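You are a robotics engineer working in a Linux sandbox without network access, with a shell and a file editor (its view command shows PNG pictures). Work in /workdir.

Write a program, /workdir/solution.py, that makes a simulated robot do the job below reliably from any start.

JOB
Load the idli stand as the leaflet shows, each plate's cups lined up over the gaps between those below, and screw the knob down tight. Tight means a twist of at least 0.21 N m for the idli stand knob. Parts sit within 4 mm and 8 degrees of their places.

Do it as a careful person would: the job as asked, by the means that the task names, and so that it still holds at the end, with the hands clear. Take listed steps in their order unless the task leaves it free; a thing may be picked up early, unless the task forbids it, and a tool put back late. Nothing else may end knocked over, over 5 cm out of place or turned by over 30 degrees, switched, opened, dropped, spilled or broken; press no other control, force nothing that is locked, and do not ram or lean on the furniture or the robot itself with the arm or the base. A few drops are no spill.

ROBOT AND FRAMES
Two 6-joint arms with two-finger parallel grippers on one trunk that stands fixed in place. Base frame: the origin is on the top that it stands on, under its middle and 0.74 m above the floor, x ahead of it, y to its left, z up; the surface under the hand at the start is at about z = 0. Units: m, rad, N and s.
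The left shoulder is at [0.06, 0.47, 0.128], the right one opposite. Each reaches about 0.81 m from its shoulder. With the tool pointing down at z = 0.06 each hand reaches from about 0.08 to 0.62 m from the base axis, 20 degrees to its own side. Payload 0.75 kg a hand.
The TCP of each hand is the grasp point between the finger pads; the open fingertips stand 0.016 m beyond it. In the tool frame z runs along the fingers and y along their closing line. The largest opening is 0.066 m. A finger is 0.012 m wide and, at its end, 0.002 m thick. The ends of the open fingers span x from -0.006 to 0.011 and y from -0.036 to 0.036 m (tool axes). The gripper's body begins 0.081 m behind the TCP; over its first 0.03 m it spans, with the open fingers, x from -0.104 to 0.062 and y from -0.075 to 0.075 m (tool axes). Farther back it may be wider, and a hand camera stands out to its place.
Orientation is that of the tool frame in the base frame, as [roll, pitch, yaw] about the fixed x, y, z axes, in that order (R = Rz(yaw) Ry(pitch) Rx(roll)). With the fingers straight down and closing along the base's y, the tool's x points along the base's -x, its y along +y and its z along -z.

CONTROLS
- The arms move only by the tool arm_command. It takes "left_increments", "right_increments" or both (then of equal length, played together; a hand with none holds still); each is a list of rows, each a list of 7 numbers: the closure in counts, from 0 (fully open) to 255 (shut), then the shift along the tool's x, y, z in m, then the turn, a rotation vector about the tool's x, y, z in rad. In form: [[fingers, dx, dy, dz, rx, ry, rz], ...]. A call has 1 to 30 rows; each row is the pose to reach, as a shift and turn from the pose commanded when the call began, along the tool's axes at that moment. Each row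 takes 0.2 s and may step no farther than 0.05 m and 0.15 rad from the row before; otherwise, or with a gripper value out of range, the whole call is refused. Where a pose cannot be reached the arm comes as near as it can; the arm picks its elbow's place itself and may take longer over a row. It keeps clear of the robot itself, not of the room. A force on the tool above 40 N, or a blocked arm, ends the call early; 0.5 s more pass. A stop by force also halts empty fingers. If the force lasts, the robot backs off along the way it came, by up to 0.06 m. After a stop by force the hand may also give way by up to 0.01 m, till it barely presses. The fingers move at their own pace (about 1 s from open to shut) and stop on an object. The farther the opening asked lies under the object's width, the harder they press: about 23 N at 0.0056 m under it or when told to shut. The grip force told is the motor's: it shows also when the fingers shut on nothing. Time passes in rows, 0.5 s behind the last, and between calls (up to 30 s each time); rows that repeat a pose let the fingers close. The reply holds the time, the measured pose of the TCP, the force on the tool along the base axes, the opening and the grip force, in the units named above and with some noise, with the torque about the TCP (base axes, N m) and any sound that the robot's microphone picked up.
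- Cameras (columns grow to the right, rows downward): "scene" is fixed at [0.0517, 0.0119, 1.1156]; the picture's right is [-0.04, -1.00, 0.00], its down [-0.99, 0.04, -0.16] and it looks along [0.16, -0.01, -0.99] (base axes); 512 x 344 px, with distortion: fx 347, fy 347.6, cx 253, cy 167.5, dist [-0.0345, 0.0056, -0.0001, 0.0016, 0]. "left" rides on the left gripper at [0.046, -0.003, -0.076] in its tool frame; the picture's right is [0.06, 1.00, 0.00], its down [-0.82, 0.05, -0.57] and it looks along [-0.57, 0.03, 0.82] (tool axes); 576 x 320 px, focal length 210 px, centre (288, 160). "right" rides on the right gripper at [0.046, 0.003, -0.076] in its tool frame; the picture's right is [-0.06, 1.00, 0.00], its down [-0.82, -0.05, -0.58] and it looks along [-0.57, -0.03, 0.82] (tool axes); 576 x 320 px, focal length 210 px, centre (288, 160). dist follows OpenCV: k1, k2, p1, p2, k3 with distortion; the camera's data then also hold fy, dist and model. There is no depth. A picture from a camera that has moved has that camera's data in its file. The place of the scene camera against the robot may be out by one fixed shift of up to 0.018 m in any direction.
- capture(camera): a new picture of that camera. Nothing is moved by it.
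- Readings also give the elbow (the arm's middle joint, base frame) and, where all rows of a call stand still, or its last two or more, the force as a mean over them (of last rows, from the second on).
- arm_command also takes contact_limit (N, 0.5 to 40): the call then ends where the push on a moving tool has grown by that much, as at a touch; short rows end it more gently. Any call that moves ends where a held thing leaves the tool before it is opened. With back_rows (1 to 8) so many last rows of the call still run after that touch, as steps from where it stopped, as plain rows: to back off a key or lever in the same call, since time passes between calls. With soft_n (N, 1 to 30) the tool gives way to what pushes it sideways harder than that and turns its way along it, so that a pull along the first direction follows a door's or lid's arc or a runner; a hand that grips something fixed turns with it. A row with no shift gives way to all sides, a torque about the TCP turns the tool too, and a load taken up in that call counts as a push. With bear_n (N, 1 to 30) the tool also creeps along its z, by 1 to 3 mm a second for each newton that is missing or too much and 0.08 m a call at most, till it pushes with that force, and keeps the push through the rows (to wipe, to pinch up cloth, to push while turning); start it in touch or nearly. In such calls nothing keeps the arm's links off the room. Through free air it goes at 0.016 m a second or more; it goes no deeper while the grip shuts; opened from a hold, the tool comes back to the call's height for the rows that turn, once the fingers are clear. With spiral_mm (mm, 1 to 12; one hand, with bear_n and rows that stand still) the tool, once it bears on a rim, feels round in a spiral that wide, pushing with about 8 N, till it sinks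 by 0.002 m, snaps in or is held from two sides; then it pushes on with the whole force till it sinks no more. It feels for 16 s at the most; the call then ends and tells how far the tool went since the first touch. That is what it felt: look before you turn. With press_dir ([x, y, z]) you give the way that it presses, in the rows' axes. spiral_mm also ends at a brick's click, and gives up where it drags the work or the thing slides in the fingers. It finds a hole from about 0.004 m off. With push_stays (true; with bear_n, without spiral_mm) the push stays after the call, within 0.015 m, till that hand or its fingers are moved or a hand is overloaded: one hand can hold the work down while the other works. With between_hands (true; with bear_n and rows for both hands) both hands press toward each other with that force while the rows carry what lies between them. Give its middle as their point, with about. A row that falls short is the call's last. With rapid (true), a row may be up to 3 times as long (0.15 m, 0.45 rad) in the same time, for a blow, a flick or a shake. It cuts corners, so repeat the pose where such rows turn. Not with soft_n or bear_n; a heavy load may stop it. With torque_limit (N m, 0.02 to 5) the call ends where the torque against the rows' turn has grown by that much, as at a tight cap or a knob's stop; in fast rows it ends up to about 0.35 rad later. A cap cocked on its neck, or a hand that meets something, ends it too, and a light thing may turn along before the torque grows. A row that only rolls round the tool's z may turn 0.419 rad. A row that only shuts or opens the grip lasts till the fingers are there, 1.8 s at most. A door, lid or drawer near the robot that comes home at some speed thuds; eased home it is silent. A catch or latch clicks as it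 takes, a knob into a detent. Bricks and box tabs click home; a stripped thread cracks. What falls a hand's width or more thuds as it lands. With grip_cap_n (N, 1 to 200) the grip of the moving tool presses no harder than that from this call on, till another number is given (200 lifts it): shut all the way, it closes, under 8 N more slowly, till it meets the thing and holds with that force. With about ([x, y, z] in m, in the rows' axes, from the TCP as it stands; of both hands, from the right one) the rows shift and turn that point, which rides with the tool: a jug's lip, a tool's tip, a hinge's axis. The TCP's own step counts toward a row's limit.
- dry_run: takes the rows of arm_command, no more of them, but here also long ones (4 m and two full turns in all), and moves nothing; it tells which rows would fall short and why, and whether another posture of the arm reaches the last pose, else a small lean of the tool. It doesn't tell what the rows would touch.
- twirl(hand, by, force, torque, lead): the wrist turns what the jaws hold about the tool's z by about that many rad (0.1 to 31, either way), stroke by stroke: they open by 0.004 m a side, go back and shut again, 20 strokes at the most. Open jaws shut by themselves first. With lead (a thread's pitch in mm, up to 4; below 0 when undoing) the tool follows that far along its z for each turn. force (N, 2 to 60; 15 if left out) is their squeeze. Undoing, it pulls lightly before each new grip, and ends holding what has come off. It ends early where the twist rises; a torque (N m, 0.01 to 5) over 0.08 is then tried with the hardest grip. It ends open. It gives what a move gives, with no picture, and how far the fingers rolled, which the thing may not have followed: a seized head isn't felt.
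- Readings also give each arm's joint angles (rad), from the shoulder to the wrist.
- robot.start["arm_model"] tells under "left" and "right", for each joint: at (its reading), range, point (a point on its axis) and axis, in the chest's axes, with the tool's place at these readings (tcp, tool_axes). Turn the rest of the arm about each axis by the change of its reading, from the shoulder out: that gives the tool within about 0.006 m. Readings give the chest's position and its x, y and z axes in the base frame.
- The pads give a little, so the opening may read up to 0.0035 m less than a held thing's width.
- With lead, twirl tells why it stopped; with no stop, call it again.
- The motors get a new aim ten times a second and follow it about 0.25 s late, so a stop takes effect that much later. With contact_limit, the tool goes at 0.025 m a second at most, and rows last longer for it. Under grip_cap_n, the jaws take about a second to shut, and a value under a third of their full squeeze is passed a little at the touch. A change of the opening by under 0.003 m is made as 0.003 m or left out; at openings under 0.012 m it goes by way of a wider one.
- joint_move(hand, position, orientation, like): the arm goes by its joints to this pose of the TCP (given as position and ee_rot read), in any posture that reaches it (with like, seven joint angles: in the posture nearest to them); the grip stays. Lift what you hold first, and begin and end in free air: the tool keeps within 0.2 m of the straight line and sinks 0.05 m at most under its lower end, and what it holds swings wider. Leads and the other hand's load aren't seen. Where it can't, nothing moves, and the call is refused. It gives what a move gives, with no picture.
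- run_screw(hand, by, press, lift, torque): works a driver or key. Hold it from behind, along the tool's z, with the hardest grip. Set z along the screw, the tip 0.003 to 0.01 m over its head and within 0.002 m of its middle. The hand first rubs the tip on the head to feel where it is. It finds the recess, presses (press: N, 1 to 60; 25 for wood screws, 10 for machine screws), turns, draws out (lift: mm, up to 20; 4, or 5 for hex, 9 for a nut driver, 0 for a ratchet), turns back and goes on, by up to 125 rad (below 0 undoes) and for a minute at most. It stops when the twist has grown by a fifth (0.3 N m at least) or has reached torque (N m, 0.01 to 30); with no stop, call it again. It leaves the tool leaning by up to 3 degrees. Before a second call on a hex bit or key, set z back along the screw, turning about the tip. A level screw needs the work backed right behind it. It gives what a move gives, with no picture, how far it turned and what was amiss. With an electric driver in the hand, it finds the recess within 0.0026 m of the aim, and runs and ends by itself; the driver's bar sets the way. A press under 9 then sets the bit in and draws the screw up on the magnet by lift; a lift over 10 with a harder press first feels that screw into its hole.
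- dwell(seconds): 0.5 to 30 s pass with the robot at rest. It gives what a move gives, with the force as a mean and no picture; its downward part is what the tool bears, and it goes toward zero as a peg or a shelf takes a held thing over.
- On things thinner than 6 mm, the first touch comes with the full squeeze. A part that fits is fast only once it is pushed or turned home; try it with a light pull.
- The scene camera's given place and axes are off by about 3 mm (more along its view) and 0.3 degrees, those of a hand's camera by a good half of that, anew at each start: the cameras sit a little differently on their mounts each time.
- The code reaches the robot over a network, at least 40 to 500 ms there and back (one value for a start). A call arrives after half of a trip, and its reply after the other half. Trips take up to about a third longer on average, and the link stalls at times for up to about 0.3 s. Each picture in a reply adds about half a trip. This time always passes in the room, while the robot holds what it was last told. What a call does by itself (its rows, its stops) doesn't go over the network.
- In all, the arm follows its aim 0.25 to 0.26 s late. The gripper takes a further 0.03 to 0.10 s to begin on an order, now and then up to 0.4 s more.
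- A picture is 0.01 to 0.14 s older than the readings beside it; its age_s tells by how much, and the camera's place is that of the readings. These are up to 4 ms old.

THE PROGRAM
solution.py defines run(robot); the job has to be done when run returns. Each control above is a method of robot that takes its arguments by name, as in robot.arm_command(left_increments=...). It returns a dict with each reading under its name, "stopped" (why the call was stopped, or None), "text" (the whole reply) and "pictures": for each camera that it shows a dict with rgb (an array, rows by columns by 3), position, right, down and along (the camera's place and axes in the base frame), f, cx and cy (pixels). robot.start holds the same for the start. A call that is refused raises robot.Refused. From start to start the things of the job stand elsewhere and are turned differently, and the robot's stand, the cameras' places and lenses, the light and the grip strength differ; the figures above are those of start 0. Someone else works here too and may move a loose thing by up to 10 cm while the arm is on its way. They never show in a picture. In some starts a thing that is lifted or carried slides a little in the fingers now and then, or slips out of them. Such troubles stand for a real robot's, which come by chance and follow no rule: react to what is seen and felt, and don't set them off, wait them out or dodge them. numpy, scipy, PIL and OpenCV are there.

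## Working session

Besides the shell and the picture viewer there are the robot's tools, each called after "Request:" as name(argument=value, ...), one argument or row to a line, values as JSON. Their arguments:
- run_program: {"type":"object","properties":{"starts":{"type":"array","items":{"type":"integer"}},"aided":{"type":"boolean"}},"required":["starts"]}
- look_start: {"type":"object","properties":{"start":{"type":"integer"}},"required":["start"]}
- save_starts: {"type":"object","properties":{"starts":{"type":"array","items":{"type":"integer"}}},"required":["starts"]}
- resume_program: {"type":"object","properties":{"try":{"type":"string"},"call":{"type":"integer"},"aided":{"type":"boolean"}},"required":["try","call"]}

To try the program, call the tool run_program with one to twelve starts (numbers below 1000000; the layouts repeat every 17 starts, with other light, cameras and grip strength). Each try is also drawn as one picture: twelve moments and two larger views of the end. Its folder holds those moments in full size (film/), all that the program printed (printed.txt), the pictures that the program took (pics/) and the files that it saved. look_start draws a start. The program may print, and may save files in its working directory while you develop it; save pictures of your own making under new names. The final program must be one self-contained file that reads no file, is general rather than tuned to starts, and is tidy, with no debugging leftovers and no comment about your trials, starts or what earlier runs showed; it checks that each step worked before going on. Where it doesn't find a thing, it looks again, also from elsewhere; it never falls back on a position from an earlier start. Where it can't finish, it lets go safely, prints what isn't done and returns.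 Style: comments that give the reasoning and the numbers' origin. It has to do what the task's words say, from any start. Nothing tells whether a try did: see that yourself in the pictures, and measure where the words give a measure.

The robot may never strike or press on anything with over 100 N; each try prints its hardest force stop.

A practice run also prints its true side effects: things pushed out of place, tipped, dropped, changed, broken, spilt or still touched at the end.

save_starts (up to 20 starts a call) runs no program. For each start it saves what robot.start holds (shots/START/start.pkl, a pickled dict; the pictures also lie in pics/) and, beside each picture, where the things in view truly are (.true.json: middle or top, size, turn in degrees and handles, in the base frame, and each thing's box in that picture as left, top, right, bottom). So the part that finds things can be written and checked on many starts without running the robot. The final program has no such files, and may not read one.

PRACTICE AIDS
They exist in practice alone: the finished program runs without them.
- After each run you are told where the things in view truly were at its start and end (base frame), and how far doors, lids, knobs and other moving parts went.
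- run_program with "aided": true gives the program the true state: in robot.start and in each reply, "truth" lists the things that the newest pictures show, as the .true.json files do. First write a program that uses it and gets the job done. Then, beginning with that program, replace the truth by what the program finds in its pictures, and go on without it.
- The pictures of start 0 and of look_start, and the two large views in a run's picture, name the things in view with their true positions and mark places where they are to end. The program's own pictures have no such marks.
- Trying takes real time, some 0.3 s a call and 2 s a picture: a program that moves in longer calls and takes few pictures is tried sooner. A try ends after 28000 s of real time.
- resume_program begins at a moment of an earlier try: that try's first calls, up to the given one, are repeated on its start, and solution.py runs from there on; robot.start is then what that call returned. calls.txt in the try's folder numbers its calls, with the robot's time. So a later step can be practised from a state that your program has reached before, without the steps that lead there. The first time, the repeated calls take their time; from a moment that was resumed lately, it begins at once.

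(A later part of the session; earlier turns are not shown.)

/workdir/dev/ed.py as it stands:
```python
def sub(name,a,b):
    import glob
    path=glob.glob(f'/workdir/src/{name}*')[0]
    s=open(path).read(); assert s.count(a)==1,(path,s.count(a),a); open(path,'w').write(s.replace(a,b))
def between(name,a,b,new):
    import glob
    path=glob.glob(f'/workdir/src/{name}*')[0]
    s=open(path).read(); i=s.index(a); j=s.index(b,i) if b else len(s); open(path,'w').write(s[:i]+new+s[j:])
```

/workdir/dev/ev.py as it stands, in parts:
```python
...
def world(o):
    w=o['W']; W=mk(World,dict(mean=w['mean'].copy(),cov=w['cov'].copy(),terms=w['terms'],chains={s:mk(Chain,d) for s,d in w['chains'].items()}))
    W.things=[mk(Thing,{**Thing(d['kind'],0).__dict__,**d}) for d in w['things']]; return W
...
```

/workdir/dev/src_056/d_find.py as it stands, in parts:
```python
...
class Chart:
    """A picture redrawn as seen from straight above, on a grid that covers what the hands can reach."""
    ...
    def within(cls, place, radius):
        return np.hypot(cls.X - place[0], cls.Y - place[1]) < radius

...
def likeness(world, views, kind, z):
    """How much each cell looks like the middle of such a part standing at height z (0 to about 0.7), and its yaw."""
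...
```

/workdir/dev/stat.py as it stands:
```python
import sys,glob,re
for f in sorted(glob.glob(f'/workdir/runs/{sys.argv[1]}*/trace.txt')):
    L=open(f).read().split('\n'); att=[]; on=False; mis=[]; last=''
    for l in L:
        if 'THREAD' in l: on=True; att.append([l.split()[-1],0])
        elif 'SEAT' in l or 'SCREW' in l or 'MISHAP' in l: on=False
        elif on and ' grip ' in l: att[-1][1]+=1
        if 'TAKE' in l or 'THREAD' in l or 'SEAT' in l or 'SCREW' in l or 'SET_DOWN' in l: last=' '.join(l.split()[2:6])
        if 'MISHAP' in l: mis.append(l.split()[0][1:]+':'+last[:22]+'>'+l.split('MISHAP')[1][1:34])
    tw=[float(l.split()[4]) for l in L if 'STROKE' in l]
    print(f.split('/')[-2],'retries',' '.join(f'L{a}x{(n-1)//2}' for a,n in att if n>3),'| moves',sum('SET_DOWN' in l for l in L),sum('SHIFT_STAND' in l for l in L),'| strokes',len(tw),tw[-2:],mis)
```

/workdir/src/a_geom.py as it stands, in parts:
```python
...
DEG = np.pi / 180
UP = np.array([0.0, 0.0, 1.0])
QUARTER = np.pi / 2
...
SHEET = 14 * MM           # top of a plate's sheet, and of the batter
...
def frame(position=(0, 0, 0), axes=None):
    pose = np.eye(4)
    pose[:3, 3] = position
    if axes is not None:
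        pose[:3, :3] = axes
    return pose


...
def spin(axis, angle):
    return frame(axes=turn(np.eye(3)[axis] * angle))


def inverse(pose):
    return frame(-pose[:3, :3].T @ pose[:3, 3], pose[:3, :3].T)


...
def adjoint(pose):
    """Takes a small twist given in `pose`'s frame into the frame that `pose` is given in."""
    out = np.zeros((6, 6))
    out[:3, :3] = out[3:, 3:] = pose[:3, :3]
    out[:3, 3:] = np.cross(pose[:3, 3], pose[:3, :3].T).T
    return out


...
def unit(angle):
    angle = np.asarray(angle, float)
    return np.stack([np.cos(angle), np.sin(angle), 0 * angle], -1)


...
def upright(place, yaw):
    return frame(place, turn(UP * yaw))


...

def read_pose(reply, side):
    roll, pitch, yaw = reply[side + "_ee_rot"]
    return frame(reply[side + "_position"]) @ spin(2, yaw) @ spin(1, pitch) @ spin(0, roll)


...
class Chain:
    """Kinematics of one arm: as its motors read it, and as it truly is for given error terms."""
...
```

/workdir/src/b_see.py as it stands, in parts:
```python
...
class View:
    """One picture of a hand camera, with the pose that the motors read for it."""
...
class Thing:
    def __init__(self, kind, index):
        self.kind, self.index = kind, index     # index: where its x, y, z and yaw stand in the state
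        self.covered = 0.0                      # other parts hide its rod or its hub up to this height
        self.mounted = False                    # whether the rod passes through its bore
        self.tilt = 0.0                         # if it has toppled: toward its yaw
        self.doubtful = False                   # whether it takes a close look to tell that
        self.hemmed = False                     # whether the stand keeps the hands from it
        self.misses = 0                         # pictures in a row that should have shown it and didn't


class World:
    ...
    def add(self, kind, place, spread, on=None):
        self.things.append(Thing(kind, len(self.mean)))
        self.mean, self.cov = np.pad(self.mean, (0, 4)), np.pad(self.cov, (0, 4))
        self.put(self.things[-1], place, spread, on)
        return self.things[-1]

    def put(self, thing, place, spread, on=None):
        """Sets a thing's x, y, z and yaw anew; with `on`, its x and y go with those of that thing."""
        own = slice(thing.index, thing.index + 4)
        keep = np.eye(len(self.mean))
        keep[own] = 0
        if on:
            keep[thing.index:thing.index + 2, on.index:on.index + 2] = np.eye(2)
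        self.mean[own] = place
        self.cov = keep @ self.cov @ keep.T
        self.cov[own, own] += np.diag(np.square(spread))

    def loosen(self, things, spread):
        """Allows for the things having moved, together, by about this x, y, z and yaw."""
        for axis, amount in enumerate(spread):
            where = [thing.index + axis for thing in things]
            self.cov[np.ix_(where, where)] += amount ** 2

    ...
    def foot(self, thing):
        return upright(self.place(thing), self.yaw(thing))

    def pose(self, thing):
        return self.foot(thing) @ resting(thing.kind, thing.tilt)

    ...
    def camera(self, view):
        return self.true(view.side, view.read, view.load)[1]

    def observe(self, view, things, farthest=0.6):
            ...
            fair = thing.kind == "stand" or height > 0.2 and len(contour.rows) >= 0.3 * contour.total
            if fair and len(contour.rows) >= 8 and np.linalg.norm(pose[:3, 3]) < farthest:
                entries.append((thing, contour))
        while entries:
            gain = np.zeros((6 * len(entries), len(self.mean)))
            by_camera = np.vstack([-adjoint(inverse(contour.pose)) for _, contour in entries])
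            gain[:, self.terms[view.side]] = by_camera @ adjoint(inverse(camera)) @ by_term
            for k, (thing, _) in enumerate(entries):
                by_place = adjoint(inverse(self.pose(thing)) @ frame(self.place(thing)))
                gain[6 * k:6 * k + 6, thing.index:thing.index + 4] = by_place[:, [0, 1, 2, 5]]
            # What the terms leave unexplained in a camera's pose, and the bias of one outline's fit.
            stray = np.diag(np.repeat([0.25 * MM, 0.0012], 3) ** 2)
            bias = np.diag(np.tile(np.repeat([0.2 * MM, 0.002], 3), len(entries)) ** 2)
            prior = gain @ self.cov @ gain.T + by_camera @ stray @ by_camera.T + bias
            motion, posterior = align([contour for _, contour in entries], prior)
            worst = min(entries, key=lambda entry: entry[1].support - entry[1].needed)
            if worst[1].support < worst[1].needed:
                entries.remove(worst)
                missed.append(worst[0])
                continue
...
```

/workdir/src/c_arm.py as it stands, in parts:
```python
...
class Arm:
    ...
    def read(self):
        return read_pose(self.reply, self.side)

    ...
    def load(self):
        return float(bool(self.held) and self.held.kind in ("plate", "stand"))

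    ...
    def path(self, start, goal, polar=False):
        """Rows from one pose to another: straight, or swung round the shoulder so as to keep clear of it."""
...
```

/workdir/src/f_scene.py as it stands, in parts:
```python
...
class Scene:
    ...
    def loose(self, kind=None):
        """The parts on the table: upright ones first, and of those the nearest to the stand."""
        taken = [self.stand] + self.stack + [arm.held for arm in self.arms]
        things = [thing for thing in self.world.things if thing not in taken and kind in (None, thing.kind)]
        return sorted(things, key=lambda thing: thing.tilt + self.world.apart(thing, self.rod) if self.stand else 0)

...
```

```bash
cd /workdir && cp -r src dev/src_060 && python dev/stat.py 061 | cut -c1-260; for d in runs/061_*; do echo $d $(sed -n '/DROP/,$p' $d/trace.txt | grep -c " look ") $(sed -n '/DROP/,$p' $d/trace.txt | grep " look " | sed 's/.*seen//' | grep -o "missed.*pl\*[0-9]*\|pl\*[0-9]*" | sed 's/missed.*pl\*/X/; s/pl\*//' | tr '\n' ' '); done; nproc; cat dev/pm.py
```

```text
061_start292 retries  | moves 0 0 | strokes 0 [] ['296:THREAD 5>dropped by the probe']
061_start293 retries  | moves 0 0 | strokes 0 [] ['390:THREAD 7>dropped by the probe']
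061_start294 retries  | moves 1 0 | strokes 0 [] ['217:TAKE 3 left plate>the plate is not where it was see', '268:THREAD 3>dropped by the probe']
061_start295 retries  | moves 1 1 | strokes 0 [] ['449:THREAD 7>dropped by the probe']
061_start296 retries  | moves 2 1 | strokes 0 [] ['386:THREAD 5>dropped by the probe', '414:THREAD 5>the stand was not found again']
061_start297 retries  | moves 1 0 | strokes 0 [] ['127:THREAD 1>dropped by the probe']
061_start298 retries  | moves 0 1 | strokes 0 [] ['320:THREAD 5>dropped by the probe']
061_start299 retries  | moves 1 1 | strokes 0 [] ['442:THREAD 7>dropped by the probe', '500:THREAD 7>the stand was not found again']
061_start300 retries  | moves 1 0 | strokes 0 [] ['92:TAKE 0 right spacer>the spacer is not where it was se', '293:THREAD 3>dropped by the probe', '351:THREAD 3>the stand was not found again']
061_start301 retries  | moves 1 0 | strokes 0 [] ['128:THREAD 1>dropped by the probe']
061_start302 retries  | moves 0 1 | strokes 0 [] ['106:TAKE 1 right plate>the plate is not where it was see', '155:THREAD 1>dropped by the probe']
061_start303 retries  | moves 0 0 | strokes 0 [] ['93:TAKE 1 left plate>the plate is not where it was see', '241:THREAD 3>dropped by the probe']
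runs/061_start292 26 X41 X28 X26 X16 X19 X17 X25 53 X24 X37 63 X46
runs/061_start293 12 65 59 38 50 X33
runs/061_start294 26 X33 X24 X24 X20 X17 X16 X26 X32 X44 50 55 50 X32 X39 X41
runs/061_start295 12 X40 X39 X28 X19 X36
runs/061_start296 12 X50 X39 X33 X41 X34 X18
runs/061_start297 26
runs/061_start298 26 X25 48 X40 X35 X43 X23 X44 X47 46 X40 X38 33 X37 X19
runs/061_start299 26 51 X30 59 X33 X39 X45 X43 X35 X25 X26 X26 X32
runs/061_start300 26 X30 X29 X17 X34 X26 X15 X42 X28 X16 57 X22 X31 X18 X28 X39 X23 X15
runs/061_start301 26
runs/061_start302 26
runs/061_start303 12 X30 X16 X28 X25 X31 X35 X23
2
import sys,glob,json,cv2,numpy as np,os
run,first,last,out=sys.argv[1],int(sys.argv[2]),int(sys.argv[3]),sys.argv[4]
fs=sorted(glob.glob(f'/workdir/runs/{run}/pics/*.png'),key=lambda f:int(os.path.basename(f).split('_')[0]))
fs=[f for f in fs if not os.path.basename(f).startswith('000')]
caps=[l.split()[:2] for l in open(f'/workdir/runs/{run}/calls.txt') if 'capture' in l]
print(len(fs),len(caps)); ims=[]
for f,(n,t) in zip(fs,caps):
    if first<=int(n)<=last:
        im=np.ascontiguousarray(cv2.imread(f)[::-1,::-1]); j=json.load(open(f[:-3]+'json'))
        cv2.putText(im,f"{n} {t}s {os.path.basename(f)[:-4]} {j['position']}",(4,14),0,.45,(0,255,255),1); ims.append(im)
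while len(ims)%3: ims.append(ims[0]*0)
cv2.imwrite(out,np.vstack([np.hstack(ims[i:i+3]) for i in range(0,len(ims),3)]))
```

```bash
cd /workdir && python - <<'E'
import glob
for f in sorted(glob.glob('runs/0[3-6]*/trace.txt')):
    prev=''
    for l in open(f):
        for k in (' TAKE ',' THREAD ',' SEAT '):
            if k in l:
                if k==' SEAT ' and prev==' TAKE ': print('turn_plate',f,l.strip())
                prev=k
E
cat > /tmp/e62.py <<'E'
exec(open('/workdir/dev/ed.py').read())
sub('a_geom','''def read_pose(reply, side):
    roll, pitch, yaw = reply[side + "_ee_rot"]
    return frame(reply[side + "_position"]) @ spin(2, yaw) @ spin(1, pitch) @ spin(0, roll)
''','''def posed(x, y, z, yaw, pitch, roll):
    return frame([x, y, z]) @ spin(2, yaw) @ spin(1, pitch) @ spin(0, roll)


def read_pose(reply, side):
    return posed(*reply[side + "_position"], *reply[side + "_ee_rot"][::-1])
''')
sub('b_see','''# index: where its x, y, z and yaw stand in the state''','''# index: where its x, y, z, yaw, pitch and roll stand in the state''')
sub('b_see','np.pad(self.mean, (0, 4)), np.pad(self.cov, (0, 4))','np.pad(self.mean, (0, 6)), np.pad(self.cov, (0, 6))')
sub('b_see','''        """Sets a thing's x, y, z and yaw anew; with `on`, its x and y go with those of that thing."""
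        own = slice(thing.index, thing.index + 4)
''','''        """Sets a thing's x, y, z and yaw anew, and its pitch and roll if it is not level.

        With `on`, its x and y go with those of that thing.
        """
        own = slice(thing.index, thing.index + 6)
        place, spread = (np.pad(values, (0, 6 - len(values))) for values in (place, spread))
''')
sub('b_see','''by about this x, y, z and yaw."""''','''by about this x, y, z, yaw and so on."""''')
sub('b_see','''        return upright(self.place(thing), self.yaw(thing))
''','''        return posed(*self.mean[thing.index:thing.index + 6])
''')
sub('b_see','''                by_place = adjoint(inverse(self.pose(thing)) @ frame(self.place(thing)))
                gain[6 * k:6 * k + 6, thing.index:thing.index + 4] = by_place[:, [0, 1, 2, 5]]
''','''                by_place = adjoint(inverse(self.pose(thing)) @ frame(self.place(thing)))
                by_place[:, 3:] @= np.column_stack([UP, unit(self.yaw(thing) + QUARTER), self.foot(thing)[:3, 0]])
                gain[6 * k:6 * k + 6, thing.index:thing.index + 6] = by_place
''')
E
python /tmp/e62.py; python -c "import numpy; print(numpy.__version__)"
cat > dev/rp2.py <<'E'
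# rp2.py RUN: replays a try with the present src up to the first survey after a dropped plate; dumps the job and that survey's calls
import sys,pickle,copy,os,glob,cv2,numpy as np
cv2.setNumThreads(1)
run=sys.argv[1]; exec(''.join(open(f).read() for f in sorted(glob.glob('/workdir/src/[a-g]_*.py')))); run=sys.argv[1]
R=pickle.load(open(f'/workdir/runs/{run}/rec.pkl','rb'))
fs=sorted(glob.glob(f'/workdir/runs/{run}/state_*_recover.pkl')); f=fs[0] if '282' in run else [f for f in fs if any(n=='dwell' for n,_,_ in R[int(f.split('_')[-2])-1:int(f.split('_')[-2])+1])][0]
n=int(f.split('_')[-2]); end=n+62
os.makedirs('/tmp/rq',exist_ok=True); pickle.dump((open(f,'rb').read(),R[0],R[n+1:end],n),open(f'/tmp/rq/{run}.pkl','wb')); print(run,n,len(R))
E
for r in 060_start282 $(cd runs; ls -d 061_*); do python dev/rp2.py $r; done
```

```text
2.3.5
060_start282 155 864
061_start292 296 355
061_start293 390 419
061_start294 268 327
061_start295 449 478
061_start296 386 415
061_start297 127 186
061_start298 320 379
061_start299 442 501
061_start300 293 352
061_start301 128 187
061_start302 155 214
061_start303 241 270
```

```bash
cd /workdir && python - <<'E'
exec(open('/workdir/dev/ed.py').read())
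sub('b_see','''                by_place[:, 3:] @= np.column_stack([UP, unit(self.yaw(thing) + QUARTER), self.foot(thing)[:3, 0]])
                gain[6 * k:6 * k + 6, thing.index:thing.index + 6] = by_place
''','''                axes = np.column_stack([UP, unit(self.yaw(thing) + QUARTER), self.foot(thing)[:3, 0]])
                gain[6 * k:6 * k + 6, thing.index:thing.index + 6] = by_place @ np.block([[np.eye(3), 0 * axes], [0 * axes, axes]])
''')
sub('b_see','''                gain[6 * k:6 * k + 6, thing.index:thing.index + 6] = by_place @ np.block([[np.eye(3), 0 * axes], [0 * axes, axes]])
''','''                by_place[:, 3:] = by_place[:, 3:] @ axes
                gain[6 * k:6 * k + 6, thing.index:thing.index + 6] = by_place
''')
E
cat > dev/lean.py <<'E'
import sys,pickle,copy,os,glob,time,cv2,numpy as np
cv2.setNumThreads(1); np.set_printoptions(precision=1,suppress=True,linewidth=220)
exec(''.join(open(f).read() for f in sorted(glob.glob('/workdir/src/[a-g]_*.py'))))
def widen(W):
    base=2*len(Chain.SPREAD); n=(len(W.mean)-base)//4
    idx=np.concatenate([np.arange(base)]+[base+6*k+np.arange(4) for k in range(n)]); N=base+6*n
    m=np.zeros(N); m[idx]=W.mean; C=np.zeros((N,N)); C[np.ix_(idx,idx)]=W.cov; W.mean,W.cov=m,C
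    for t in W.things: t.index=base+(t.index-base)//4*6
def restore(robot,blob):
    J,Wd,C,T,A,P,S,K=pickle.loads(blob)
    def mk(cls,d): o=cls.__new__(cls); o.__dict__.update(d); return o
    W=mk(World,Wd); W.chains={s:mk(Chain,d) for s,d in C.items()}; W.things=[mk(Thing,{**Thing(d['kind'],0).__dict__,**d}) for d in T]
    job=mk(Job,J); job.world=W; job.arms=[mk(Arm,{**d,'robot':robot,'world':W,'chain':W.chains[d['side']],'held':None if d['held'] is None else W.things[d['held']]}) for d in A]
    job.parked=[job.arms[k] for k in P]; job.stand=None if S is None else W.things[S]; job.stack=[W.things[k] for k in K]
    return job
def load(run):
    blob,start,calls,n=pickle.load(open(f'/tmp/rq/{run}.pkl','rb'))
    job=restore(None,blob); widen(job.world); views=[]; truth={}
    for a in job.arms: a.held=None
    job.world.things=[t for t in job.world.things if t not in job.loose()]
    for k,(name,kw,o) in enumerate(calls):
        if isinstance(o,str): continue
        if name=='capture':
            s=kw['camera']; arm=job.arms[s=='right']; p=o['pictures'][s]; p={**p,'rgb':cv2.imdecode(p['rgb'],1)}
            v=View(p,arm); v.rgb=p['rgb']; v.n=n+1+k; views.append(v)
        else:
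            for a in job.arms: a.reply=o
        if o.get('truth'): T=o['truth']
    return job,views[:26],T
RUNS=sorted(os.path.basename(f)[:-4] for f in glob.glob('/tmp/rq/*.pkl'))
E
cat > /tmp/l1.py <<'E'
exec(open('/workdir/dev/lean.py').read())
for run in RUNS:
    job,views,T=load(run); W=job.world
    P=[t for t in T if 'idli plate' in t['name']]; st=[t for t in T if t['name']=='idli stand'][0]
    t=min([p for p in P if np.hypot(*(np.array(p['centre'])-st['centre'])[:2])>.03],key=lambda p:np.hypot(*(np.array(p['centre'])-st['centre'])[:2]))
    c=np.array(t['centre'])-np.array(st['centre'])*[1,1,0]+job.rod
    print(run,'level',len(job.stack),'tilt',t['tilt'],'c',c*1e3,'yaw',t['yaw']%90)
    for z in (0,0.015,0.03):
        out=[]
        for v in views[:12]:
            s,y=likeness(W,[v],'plate',z); cam=W.camera(v)[:3,3]; q=cam+(c-cam)*(cam[2]-z-SHEET)/(cam[2]-c[2])
            s[~Chart.within(q,.06)]=0; k=s.argmax(); out.append('%.2f/%.0f/%.0f'%(s.max(),np.linalg.norm((Chart.place(k)-q)[:2])*1e3,y.flat[k]/DEG) if s.max()>.2 else '-')
        print('  z',z,' '.join(out))
print(t)
E
time python /tmp/l1.py
```

```text
060_start282 level 1 tilt 9 c [257.7 -57.4  21. ] yaw 4.0
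  z 0 - - 0.30/1/0 0.56/3/0 0.56/3/0 - - 0.40/2/10 0.25/13/75 0.46/2/5 0.50/0/5 0.49/2/5
  z 0.015 - - 0.26/3/5 0.52/3/0 0.49/3/0 - - 0.43/1/10 0.24/8/10 0.52/2/5 0.56/2/5 0.51/2/5
  z 0.03 - - 0.25/2/0 0.45/2/0 0.42/2/0 - - 0.40/0/10 0.28/10/10 0.52/3/5 0.59/3/5 0.44/4/5
061_start292 level 5 tilt 22 c [181.   42.3  32. ] yaw 84.0
  z 0 0.21/17/80 - - 0.29/4/75 0.23/8/80 0.29/4/75 - - 0.34/51/5 0.26/60/0 0.36/0/85 0.22/39/15
  z 0.015 0.21/17/85 - - 0.32/3/75 0.23/5/75 0.29/2/75 - - 0.29/47/5 0.25/60/0 0.32/2/85 0.21/35/20
  z 0.03 0.22/12/75 - - 0.24/4/75 - 0.27/1/80 - - 0.28/38/10 0.26/57/0 0.31/3/85 -
061_start293 level 7 tilt 22 c [287.6 -93.3  33. ] yaw 45.0
  z 0 - - - 0.28/3/40 0.25/0/40 - - 0.32/0/50 0.51/2/45 0.46/2/45 0.27/4/45 0.41/1/45
  z 0.015 - - - 0.28/56/15 0.25/57/15 - - 0.35/1/50 0.56/1/45 0.51/2/45 0.31/2/45 0.43/1/45
  z 0.03 - - - 0.30/52/10 0.24/56/15 - - 0.38/1/50 0.52/1/45 0.53/2/45 0.33/1/45 0.45/1/45
061_start294 level 3 tilt 16 c [132.9  67.9  25. ] yaw 34.0
  z 0 0.36/2/30 - 0.21/6/30 0.53/1/30 0.54/1/30 0.44/4/30 - - 0.32/8/40 - 0.34/2/45 0.33/11/50
  z 0.015 0.34/4/25 - 0.25/59/25 0.50/2/30 0.53/2/30 0.37/5/30 - - 0.30/6/40 - 0.31/2/45 0.32/12/50
  z 0.03 0.35/4/25 - 0.32/60/35 0.41/4/30 0.42/3/30 0.34/60/35 - - 0.28/6/35 - 0.29/16/30 0.29/5/40
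061_start295 level 7 tilt 0 c [180.1  90.5  14. ] yaw 57.0
  z 0 0.54/2/60 0.26/3/60 0.60/3/60 0.67/3/60 0.68/3/60 0.66/3/60 - - 0.50/2/60 - 0.50/2/60 0.36/2/60
  z 0.015 0.48/1/55 0.25/5/60 0.51/3/60 0.57/4/60 0.56/3/55 0.51/4/60 - - 0.50/0/55 - 0.51/2/60 0.33/2/60
  z 0.03 0.38/4/55 0.22/58/60 0.41/2/60 0.40/4/60 0.41/5/55 0.41/2/60 - - 0.42/0/55 - 0.49/2/60 0.32/1/55
061_start296 level 5 tilt 35 c [ 272.5 -129.6   48. ] yaw 81.0
  z 0 - - - 0.22/31/60 0.23/50/35 - - 0.28/11/80 0.40/1/80 0.36/2/75 0.27/4/70 0.27/5/80
  z 0.015 - - - 0.21/54/45 0.23/59/55 - - 0.30/9/80 0.46/2/80 0.39/2/75 0.28/11/60 0.35/3/75
  z 0.03 - - - 0.26/48/45 0.23/40/50 - - 0.29/8/80 0.44/4/80 0.41/3/80 0.32/1/75 0.41/4/80
061_start297 level 1 tilt 9 c [287.3  25.3  20. ] yaw 18.0
  z 0 - 0.50/3/15 0.28/5/20 0.55/1/15 0.52/3/15 0.48/3/15 - - - 0.56/3/20 0.60/1/20 -
  z 0.015 - 0.50/2/10 0.31/5/20 0.64/2/15 0.59/2/15 0.50/0/15 - - - 0.55/2/20 0.57/1/20 -
  z 0.03 - 0.47/2/15 0.29/5/20 0.67/2/15 0.62/2/15 0.43/2/15 - - - 0.54/2/20 0.49/2/20 0.22/2/25
061_start298 level 5 tilt 21 c [220.  111.9  31. ] yaw 89.0
  z 0 0.26/14/85 0.32/2/80 - 0.26/1/85 0.29/1/85 0.41/2/85 - - 0.26/4/5 - 0.33/0/5 -
  z 0.015 0.24/11/0 0.34/3/80 - 0.27/2/85 0.29/0/0 0.45/1/85 - - 0.26/5/5 - 0.34/2/5 -
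  z 0.03 0.25/5/85 0.35/4/80 0.21/8/80 0.21/4/80 0.28/5/80 0.41/2/85 - - 0.24/4/5 - 0.33/0/5 -
061_start299 level 7 tilt 35 c [296.3  91.7  48. ] yaw 56.0
  z 0 - - 0.41/1/50 0.32/2/50 - 0.31/3/50 - - - 0.31/38/70 0.31/41/70 -
  z 0.015 - - 0.46/3/50 0.35/1/50 - 0.36/2/50 - - - 0.31/36/70 0.30/40/75 -
  z 0.03 - - 0.43/2/50 0.34/2/50 - 0.42/2/50 - - - 0.30/35/70 0.31/38/75 -
061_start300 level 3 tilt 20 c [292.6  18.   29. ] yaw 54.0
  z 0 - 0.26/21/55 0.22/4/55 0.40/1/55 0.30/1/55 0.28/10/45 - 0.29/48/50 - 0.39/3/55 0.42/3/55 0.22/54/40
  z 0.015 - 0.27/12/40 0.24/3/55 0.45/2/55 0.30/2/55 0.36/5/50 - 0.28/47/50 - 0.37/4/55 0.39/3/55 0.23/51/40
  z 0.03 - 0.29/6/45 0.26/4/50 0.48/1/55 0.31/1/55 0.41/4/50 - 0.26/46/50 - 0.35/4/55 0.33/4/55 0.26/59/25
061_start301 level 1 tilt 2 c [ 222.4 -101.2   16. ] yaw 75.0
  z 0 - - 0.44/2/75 0.25/1/75 0.65/1/75 - - 0.47/0/75 0.41/0/75 0.49/1/75 0.45/1/75 0.47/1/75
  z 0.015 - - 0.43/1/75 0.28/60/75 0.61/1/75 - - 0.47/1/75 0.41/3/75 0.49/1/75 0.43/1/75 0.56/1/75
  z 0.03 - - 0.36/2/75 0.26/60/75 0.49/0/75 - - 0.37/3/75 0.38/2/75 0.41/2/75 0.41/2/75 0.41/2/75
061_start302 level 1 tilt 6 c [201.6 -73.1  20. ] yaw 87.0
  z 0 - - 0.56/1/0 - 0.56/0/0 0.21/8/85 0.21/2/80 0.24/9/5 0.35/1/85 0.47/2/85 0.43/2/85 0.37/1/85
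  z 0.015 - - 0.49/2/0 - 0.44/1/0 - 0.22/1/85 0.26/3/0 0.33/0/85 0.53/1/85 0.49/1/85 0.49/1/85
  z 0.03 - - 0.39/1/0 - 0.38/3/85 - 0.22/1/85 0.27/4/0 0.37/3/85 0.41/2/85 0.43/2/85 0.48/1/85
061_start303 level 3 tilt 6 c [209.9  86.3  18. ] yaw 30.0
  z 0 0.37/4/30 0.42/2/30 0.61/1/30 0.63/1/30 0.63/1/30 0.64/0/30 - - 0.49/3/30 0.23/60/45 0.57/5/30 -
  z 0.015 0.36/4/30 0.42/2/30 0.62/2/30 0.67/2/30 0.66/1/30 0.62/1/30 - - 0.48/1/30 0.25/60/35 0.54/5/30 -
  z 0.03 0.31/2/25 0.39/59/30 0.49/2/30 0.60/1/30 0.60/1/30 0.50/1/30 - - 0.40/2/30 0.31/59/30 0.49/3/35 -
{'name': 'filled idli plate', 'centre': [0.213, 0.085, 0.018], 'size': [0.166, 0.166, 0.027], 'yaw': -60.0, 'tilt': 6, 'foot_top_z': [-0.008, 0.044]}
real	1m23.437s
user	1m20.863s
sys	0m0.800s
```

```bash
cd /workdir; ls; ls src dev; wc -l src/*; cat dev/build.sh; diff -r src dev/src_060 | head -150
```

```text
__pycache__
dev
pics
runs
shots
solution.py
src
start0
v
dev:
aim.py
aim2.py
base0.py
build.sh
close.py
crop.py
ctx.sh
drops.py
dry.py
dry2.py
dry3.py
ed.py
ed1.py
ed2.py
ed3.py
ev.py
ev1.py
ev2.py
final_037.py
final_045.py
final_056.py
fingers.py
fit0.py
jt.py
jt2.py
kn.py
kp.py
kp2.py
lean.py
lib.py
mast.py
mast2.py
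mont.py
off.py
ov.py
plan.py
pm.py
replay.py
rp2.py
sd.py
seen.py
sheet.py
show.py
sol_012.py
src_012
src_025
src_027
src_030
src_032
src_034
src_037
src_045
src_056
src_060
stat.py
sum.sh
t1.py
t10.py
t11.py
t12.py
t13.py
t14.py
t15.py
t16.py
t17.py
t18.py
t2.py
t3.py
t4.py
t5.py
t6.py
t7.py
t8.py
t9.py
tq.py
tr.py
twist.py
wrap.py
x1.py
x10.py
x11.py
x12.py
x13.py
x2.py
x3.py
x4.py
x5.py
x6.py
x7.py
x8.py
x9.py

src:
0_doc.py
a_geom.py
b_see.py
c_arm.py
d_find.py
e_plan.py
f_scene.py
g_job.py
   15 src/0_doc.py
  208 src/a_geom.py
  370 src/b_see.py
  212 src/c_arm.py
  104 src/d_find.py
  127 src/e_plan.py
  171 src/f_scene.py
  608 src/g_job.py
 1815 total
#!/bin/bash
# build.sh [extra files...]: dev build; build.sh final: clean build
cd /workdir
if [ "$1" = final ]; then cat src/[0a-y]_*.py > solution.py; else cat src/[0a-y]_*.py "$@" dev/wrap.py > solution.py; fi
python -m py_compile solution.py && wc -l solution.py
diff -r src/a_geom.py dev/src_060/a_geom.py
127,130d126
< def posed(x, y, z, yaw, pitch, roll):
<     return frame([x, y, z]) @ spin(2, yaw) @ spin(1, pitch) @ spin(0, roll)
< 
< 
132c128,129
<     return posed(*reply[side + "_position"], *reply[side + "_ee_rot"][::-1])
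---
>     roll, pitch, yaw = reply[side + "_ee_rot"]
>     return frame(reply[side + "_position"]) @ spin(2, yaw) @ spin(1, pitch) @ spin(0, roll)
diff -r src/b_see.py dev/src_060/b_see.py
256c256
<         self.kind, self.index = kind, index     # index: where its x, y, z, yaw, pitch and roll stand in the state
---
>         self.kind, self.index = kind, index     # index: where its x, y, z and yaw stand in the state
282c282
<         self.mean, self.cov = np.pad(self.mean, (0, 6)), np.pad(self.cov, (0, 6))
---
>         self.mean, self.cov = np.pad(self.mean, (0, 4)), np.pad(self.cov, (0, 4))
287,292c287,288
<         """Sets a thing's x, y, z and yaw anew, and its pitch and roll if it is not level.
< 
<         With `on`, its x and y go with those of that thing.
<         """
<         own = slice(thing.index, thing.index + 6)
<         place, spread = (np.pad(values, (0, 6 - len(values))) for values in (place, spread))
---
>         """Sets a thing's x, y, z and yaw anew; with `on`, its x and y go with those of that thing."""
>         own = slice(thing.index, thing.index + 4)
302c298
<         """Allows for the things having moved, together, by about this x, y, z, yaw and so on."""
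---
>         """Allows for the things having moved, together, by about this x, y, z and yaw."""
314c310
<         return posed(*self.mean[thing.index:thing.index + 6])
---
>         return upright(self.place(thing), self.yaw(thing))
352,354c348
<                 axes = np.column_stack([UP, unit(self.yaw(thing) + QUARTER), self.foot(thing)[:3, 0]])
<                 by_place[:, 3:] = by_place[:, 3:] @ axes
<                 gain[6 * k:6 * k + 6, thing.index:thing.index + 6] = by_place
---
>                 gain[6 * k:6 * k + 6, thing.index:thing.index + 4] = by_place[:, [0, 1, 2, 5]]
```

```bash
cd /workdir; cat src/0_doc* src/a_geom*
```

```text
"""Loads the idli stand: four times a spacer and a plate, then the collar, then the knob, screwed tight.

Each plate is turned an eighth of a turn from the one below, which puts its four cups over the gaps.

The bores leave the rod well under a millimetre of play, while the hands' read poses are millimetres and
degrees off. So every move rests on the hand cameras:

- `World` fits the parts' outlines to each picture, and so learns both where they are and how the arms err.
- `Arm` moves a hand to a true pose, making up for those errors and for the joints' friction.
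- `Scene` finds the things, and notices when one is no longer where it was.
- `Job` picks the next step from what is known, does it and checks it. After a `Mishap` (a slip, a drop, a
  thing moved by someone else) it empties the hands, looks for everything again and goes on from there.

Poses are 4 x 4 matrices in the base frame; units are m, rad and N.
"""
import copy
from collections import Counter, namedtuple
from itertools import product

import cv2
import numpy as np

MM = 1e-3
DEG = np.pi / 180
UP = np.array([0.0, 0.0, 1.0])
QUARTER = np.pi / 2
ALL_ROUND = np.arange(24) * 15 * DEG

# ---------------------------------------------------------------- the parts
# Sizes measured in close-up pictures. A part's frame lies on its axis, at the
# level where it would touch the table.
HEIGHT = {"spacer": 17 * MM, "collar": 9 * MM, "plate": 27 * MM, "knob": 26 * MM, "stand": 162 * MM}
RADIUS = {"spacer": 9.4 * MM, "collar": 13.9 * MM, "plate": 83 * MM, "knob": 16.4 * MM, "stand": 60.3 * MM}
HUB_RADIUS = 10 * MM
SHEET = 14 * MM           # top of a plate's sheet, and of the batter
CUP_RING, CUP_RADIUS = 46.6 * MM, 28.5 * MM
BORE, CHAMFER = 4.3 * MM, 1.0 * MM
FOOT = 3.6 * MM           # thickness of the stand's disc
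ROD_RADIUS, THREAD_RADIUS, THREAD_LENGTH = 3.7 * MM, 4.0 * MM, 14 * MM
COUNTERBORE = 5.5 * MM    # the knob slips this far over the rod before its thread begins
# The parts that can topple when they fall: their profiles (radius, height), the height of their thickest part's middle,
# and the tilts at which they come to rest. The knob has a head, a neck and a brass end; at 58 degrees it leans on that.
PROFILE = {"spacer": np.array([[9.4, 0], [9.4, 17]]) * MM,
           "knob": np.array([[9.5, 0], [10, 2.7], [10, 9], [15.9, 11], [15.9, 22.8], [13, 26]]) * MM}
MIDDLE = {"spacer": 8.5 * MM, "knob": 17 * MM}
TILTS = {"spacer": (QUARTER,), "knob": (58 * DEG, QUARTER, 138 * DEG, np.pi)}


# ----------------------------------------------------------------- geometry
def turn(vector):
    return cv2.Rodrigues(np.asarray(vector, float))[0]


def turn_vector(matrix):
    sine = 0.5 * np.array([matrix[2, 1] - matrix[1, 2], matrix[0, 2] - matrix[2, 0], matrix[1, 0] - matrix[0, 1]])
    size = np.linalg.norm(sine)
    return sine * np.arctan2(size, (np.trace(matrix) - 1) / 2) / max(size, 1e-12)


def frame(position=(0, 0, 0), axes=None):
    pose = np.eye(4)
    pose[:3, 3] = position
    if axes is not None:
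        pose[:3, :3] = axes
    return pose


def twist(six):
    """Pose from a shift and a rotation vector."""
    return frame(six[:3], turn(six[3:]))


def spin(axis, angle):
    return frame(axes=turn(np.eye(3)[axis] * angle))


def inverse(pose):
    return frame(-pose[:3, :3].T @ pose[:3, 3], pose[:3, :3].T)


def squared_up(pose):
    """The nearest pose with exactly square axes; rounding errors would otherwise grow from step to step."""
    left, _, right = np.linalg.svd(pose[:3, :3])
    return frame(pose[:3, 3], left @ right)


def alike(pose, other):
    step = inverse(pose) @ other
    return np.linalg.norm(step[:3, 3]) < 15 * MM and np.linalg.norm(turn_vector(step[:3, :3])) < 0.2


def carry(pose, points):
    return points @ pose[:3, :3].T + pose[:3, 3]


def shifted(pose, shift):
    return frame(shift) @ pose


def adjoint(pose):
    """Takes a small twist given in `pose`'s frame into the frame that `pose` is given in."""
    out = np.zeros((6, 6))
    out[:3, :3] = out[3:, 3:] = pose[:3, :3]
    out[:3, 3:] = np.cross(pose[:3, 3], pose[:3, :3].T).T
    return out


def wrap(angle, period=2 * np.pi):
    return (angle + period / 2) % period - period / 2


def unit(angle):
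    angle = np.asarray(angle, float)
    return np.stack([np.cos(angle), np.sin(angle), 0 * angle], -1)


def attitude(heading, lean):
    """Tool axes with the fingers leaning from straight down toward `heading`, the camera behind them."""
    return (spin(2, heading) @ spin(1, np.pi - lean))[:3, :3]


def upright(place, yaw):
    return frame(place, turn(UP * yaw))


def resting(kind, tilt):
    """The pose of a part with its top tilted toward x, as it rests on the table with its middle over the origin."""
    if not tilt:
        return frame()
    height = max(radius * np.sin(tilt) + (MIDDLE[kind] - z) * np.cos(tilt) for radius, z in PROFILE[kind])
    return frame(UP * height) @ spin(1, tilt) @ frame(-UP * MIDDLE[kind])


def heading_of(tool):
    return np.arctan2(-tool[0, 1], tool[1, 1])


def yaw_of(pose):
    return np.arctan2(pose[1, 0], pose[0, 0])


def posed(x, y, z, yaw, pitch, roll):
    return frame([x, y, z]) @ spin(2, yaw) @ spin(1, pitch) @ spin(0, roll)


def read_pose(reply, side):
    return posed(*reply[side + "_position"], *reply[side + "_ee_rot"][::-1])


def camera_pose(picture):
    axes = np.column_stack([picture["right"], picture["down"], picture["along"]])
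    return squared_up(frame(picture["position"], axes))


# --------------------------------------------------------------- arm model
class Chain:
    """Kinematics of one arm: as its motors read it, and as it truly is for given error terms."""

    AXES = (2, 1, 1, 2, 1, 2)
    # Spreads of the error terms. The joints' zero offsets make up the stated
    # 2 to 6 degrees; the mount's spread is the stated one.
    SPREAD = np.concatenate([
        [0.012, 0.012, 0.015, 0.03, 0.03, 0.03],          # joint zeros
        [0.003] * 3 + [0.008] * 3,                        # foot of the arm
        ([0.0004] * 3 + [0.0015] * 3) * 5,                # links
        [0.0015] * 3 + [0.004] * 3,                       # camera mount
        [0.02] * 4,                                       # sag under its own weight, rad per m of lever
        [0.01] * 4,                                       # more sag under a plate
    ])

    def __init__(self, start, side):
        model = start["arm_model"][side]
        points = np.array(model["point"]) + start["chest position"]
        tcp = np.array(model["tcp"]) + start["chest position"]
        self.shoulder = points[1]
        self.upper = np.linalg.norm(points[3] - points[1])
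        self.fore = np.linalg.norm(points[5] - points[3])
        self.hand = np.linalg.norm(tcp - points[5])
        self.mount = inverse(read_pose(start, side)) @ camera_pose(start["pictures"][side])

    def to_wrist(self, pose):
        return pose[:3, 3] - self.hand * pose[:3, 2] - self.shoulder

    def drawn_in(self, pose, span):
        """The pose, shifted level toward the shoulder if its wrist is farther from that than `span`."""
        x, y, z = self.to_wrist(pose)
        return shifted(pose, np.array([x, y, 0]) * min(np.sqrt(span ** 2 - z ** 2) / np.hypot(x, y) - 1, 0))

    def joints(self, pose):
        """Bearing, upper arm's slope, elbow's bend (0 is straight), forearm roll, wrist bend, hand roll."""
        to_wrist = self.to_wrist(pose)
        span = np.linalg.norm(to_wrist)
        cosine = (span ** 2 - self.upper ** 2 - self.fore ** 2) / (2 * self.upper * self.fore)
        elbow = np.arccos(np.clip(cosine, -1, 1))
        bearing = np.arctan2(to_wrist[1], to_wrist[0])
        slope = np.arccos(to_wrist[2] / span) - np.arctan2(self.fore * np.sin(elbow),
                                                           self.upper + self.fore * np.cos(elbow))
        wrist = (turn(UP * bearing) @ turn([0, slope + elbow, 0])).T @ pose[:3, :3]
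        return np.array([bearing, slope, elbow, np.arctan2(wrist[1, 2], wrist[0, 2]),
                         np.arccos(np.clip(wrist[2, 2], -1, 1)), np.arctan2(wrist[2, 1], -wrist[2, 0])])

    def links(self, angles, faults=np.zeros((6, 6))):
        """The frame ahead of each joint, then the tool's."""
        pose, out = frame(self.shoulder), []
        for axis, angle, fault, length in zip(self.AXES, angles, faults, (0, self.upper, self.fore, 0, 0, self.hand)):
            out.append(pose @ twist(fault))
            pose = out[-1] @ spin(axis, angle) @ frame(UP * length)
        return out + [pose]

    def true(self, read, errors, load):
        """True tool and camera poses for a read pose, and the camera's twist (base frame) per error term."""
        angles = self.joints(read)
        weight_at = read[:3, 3] - 0.1 * read[:3, 2]
        levers = np.zeros((6, 8))
        for j, link in enumerate(self.links(angles)[1:5], 1):
            for k, point in ((j - 1, weight_at), (j + 3, read[:3, 3])):
                levers[j, k] = -np.cross(link[:3, self.AXES[j]], point - link[:3, 3])[2]
        levers[:, 4:] *= load
        links = self.links(angles + errors[:6] + levers @ errors[48:], errors[6:42].reshape(6, 6))
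        camera = links[6] @ self.mount @ twist(errors[42:48])
        moves = [adjoint(link) for link in links[:6]]
        by_joint = np.column_stack([move[:, 3 + axis] for move, axis in zip(moves, self.AXES)])
        return links[6], camera, np.hstack([by_joint, *moves, adjoint(camera), by_joint @ levers])
```

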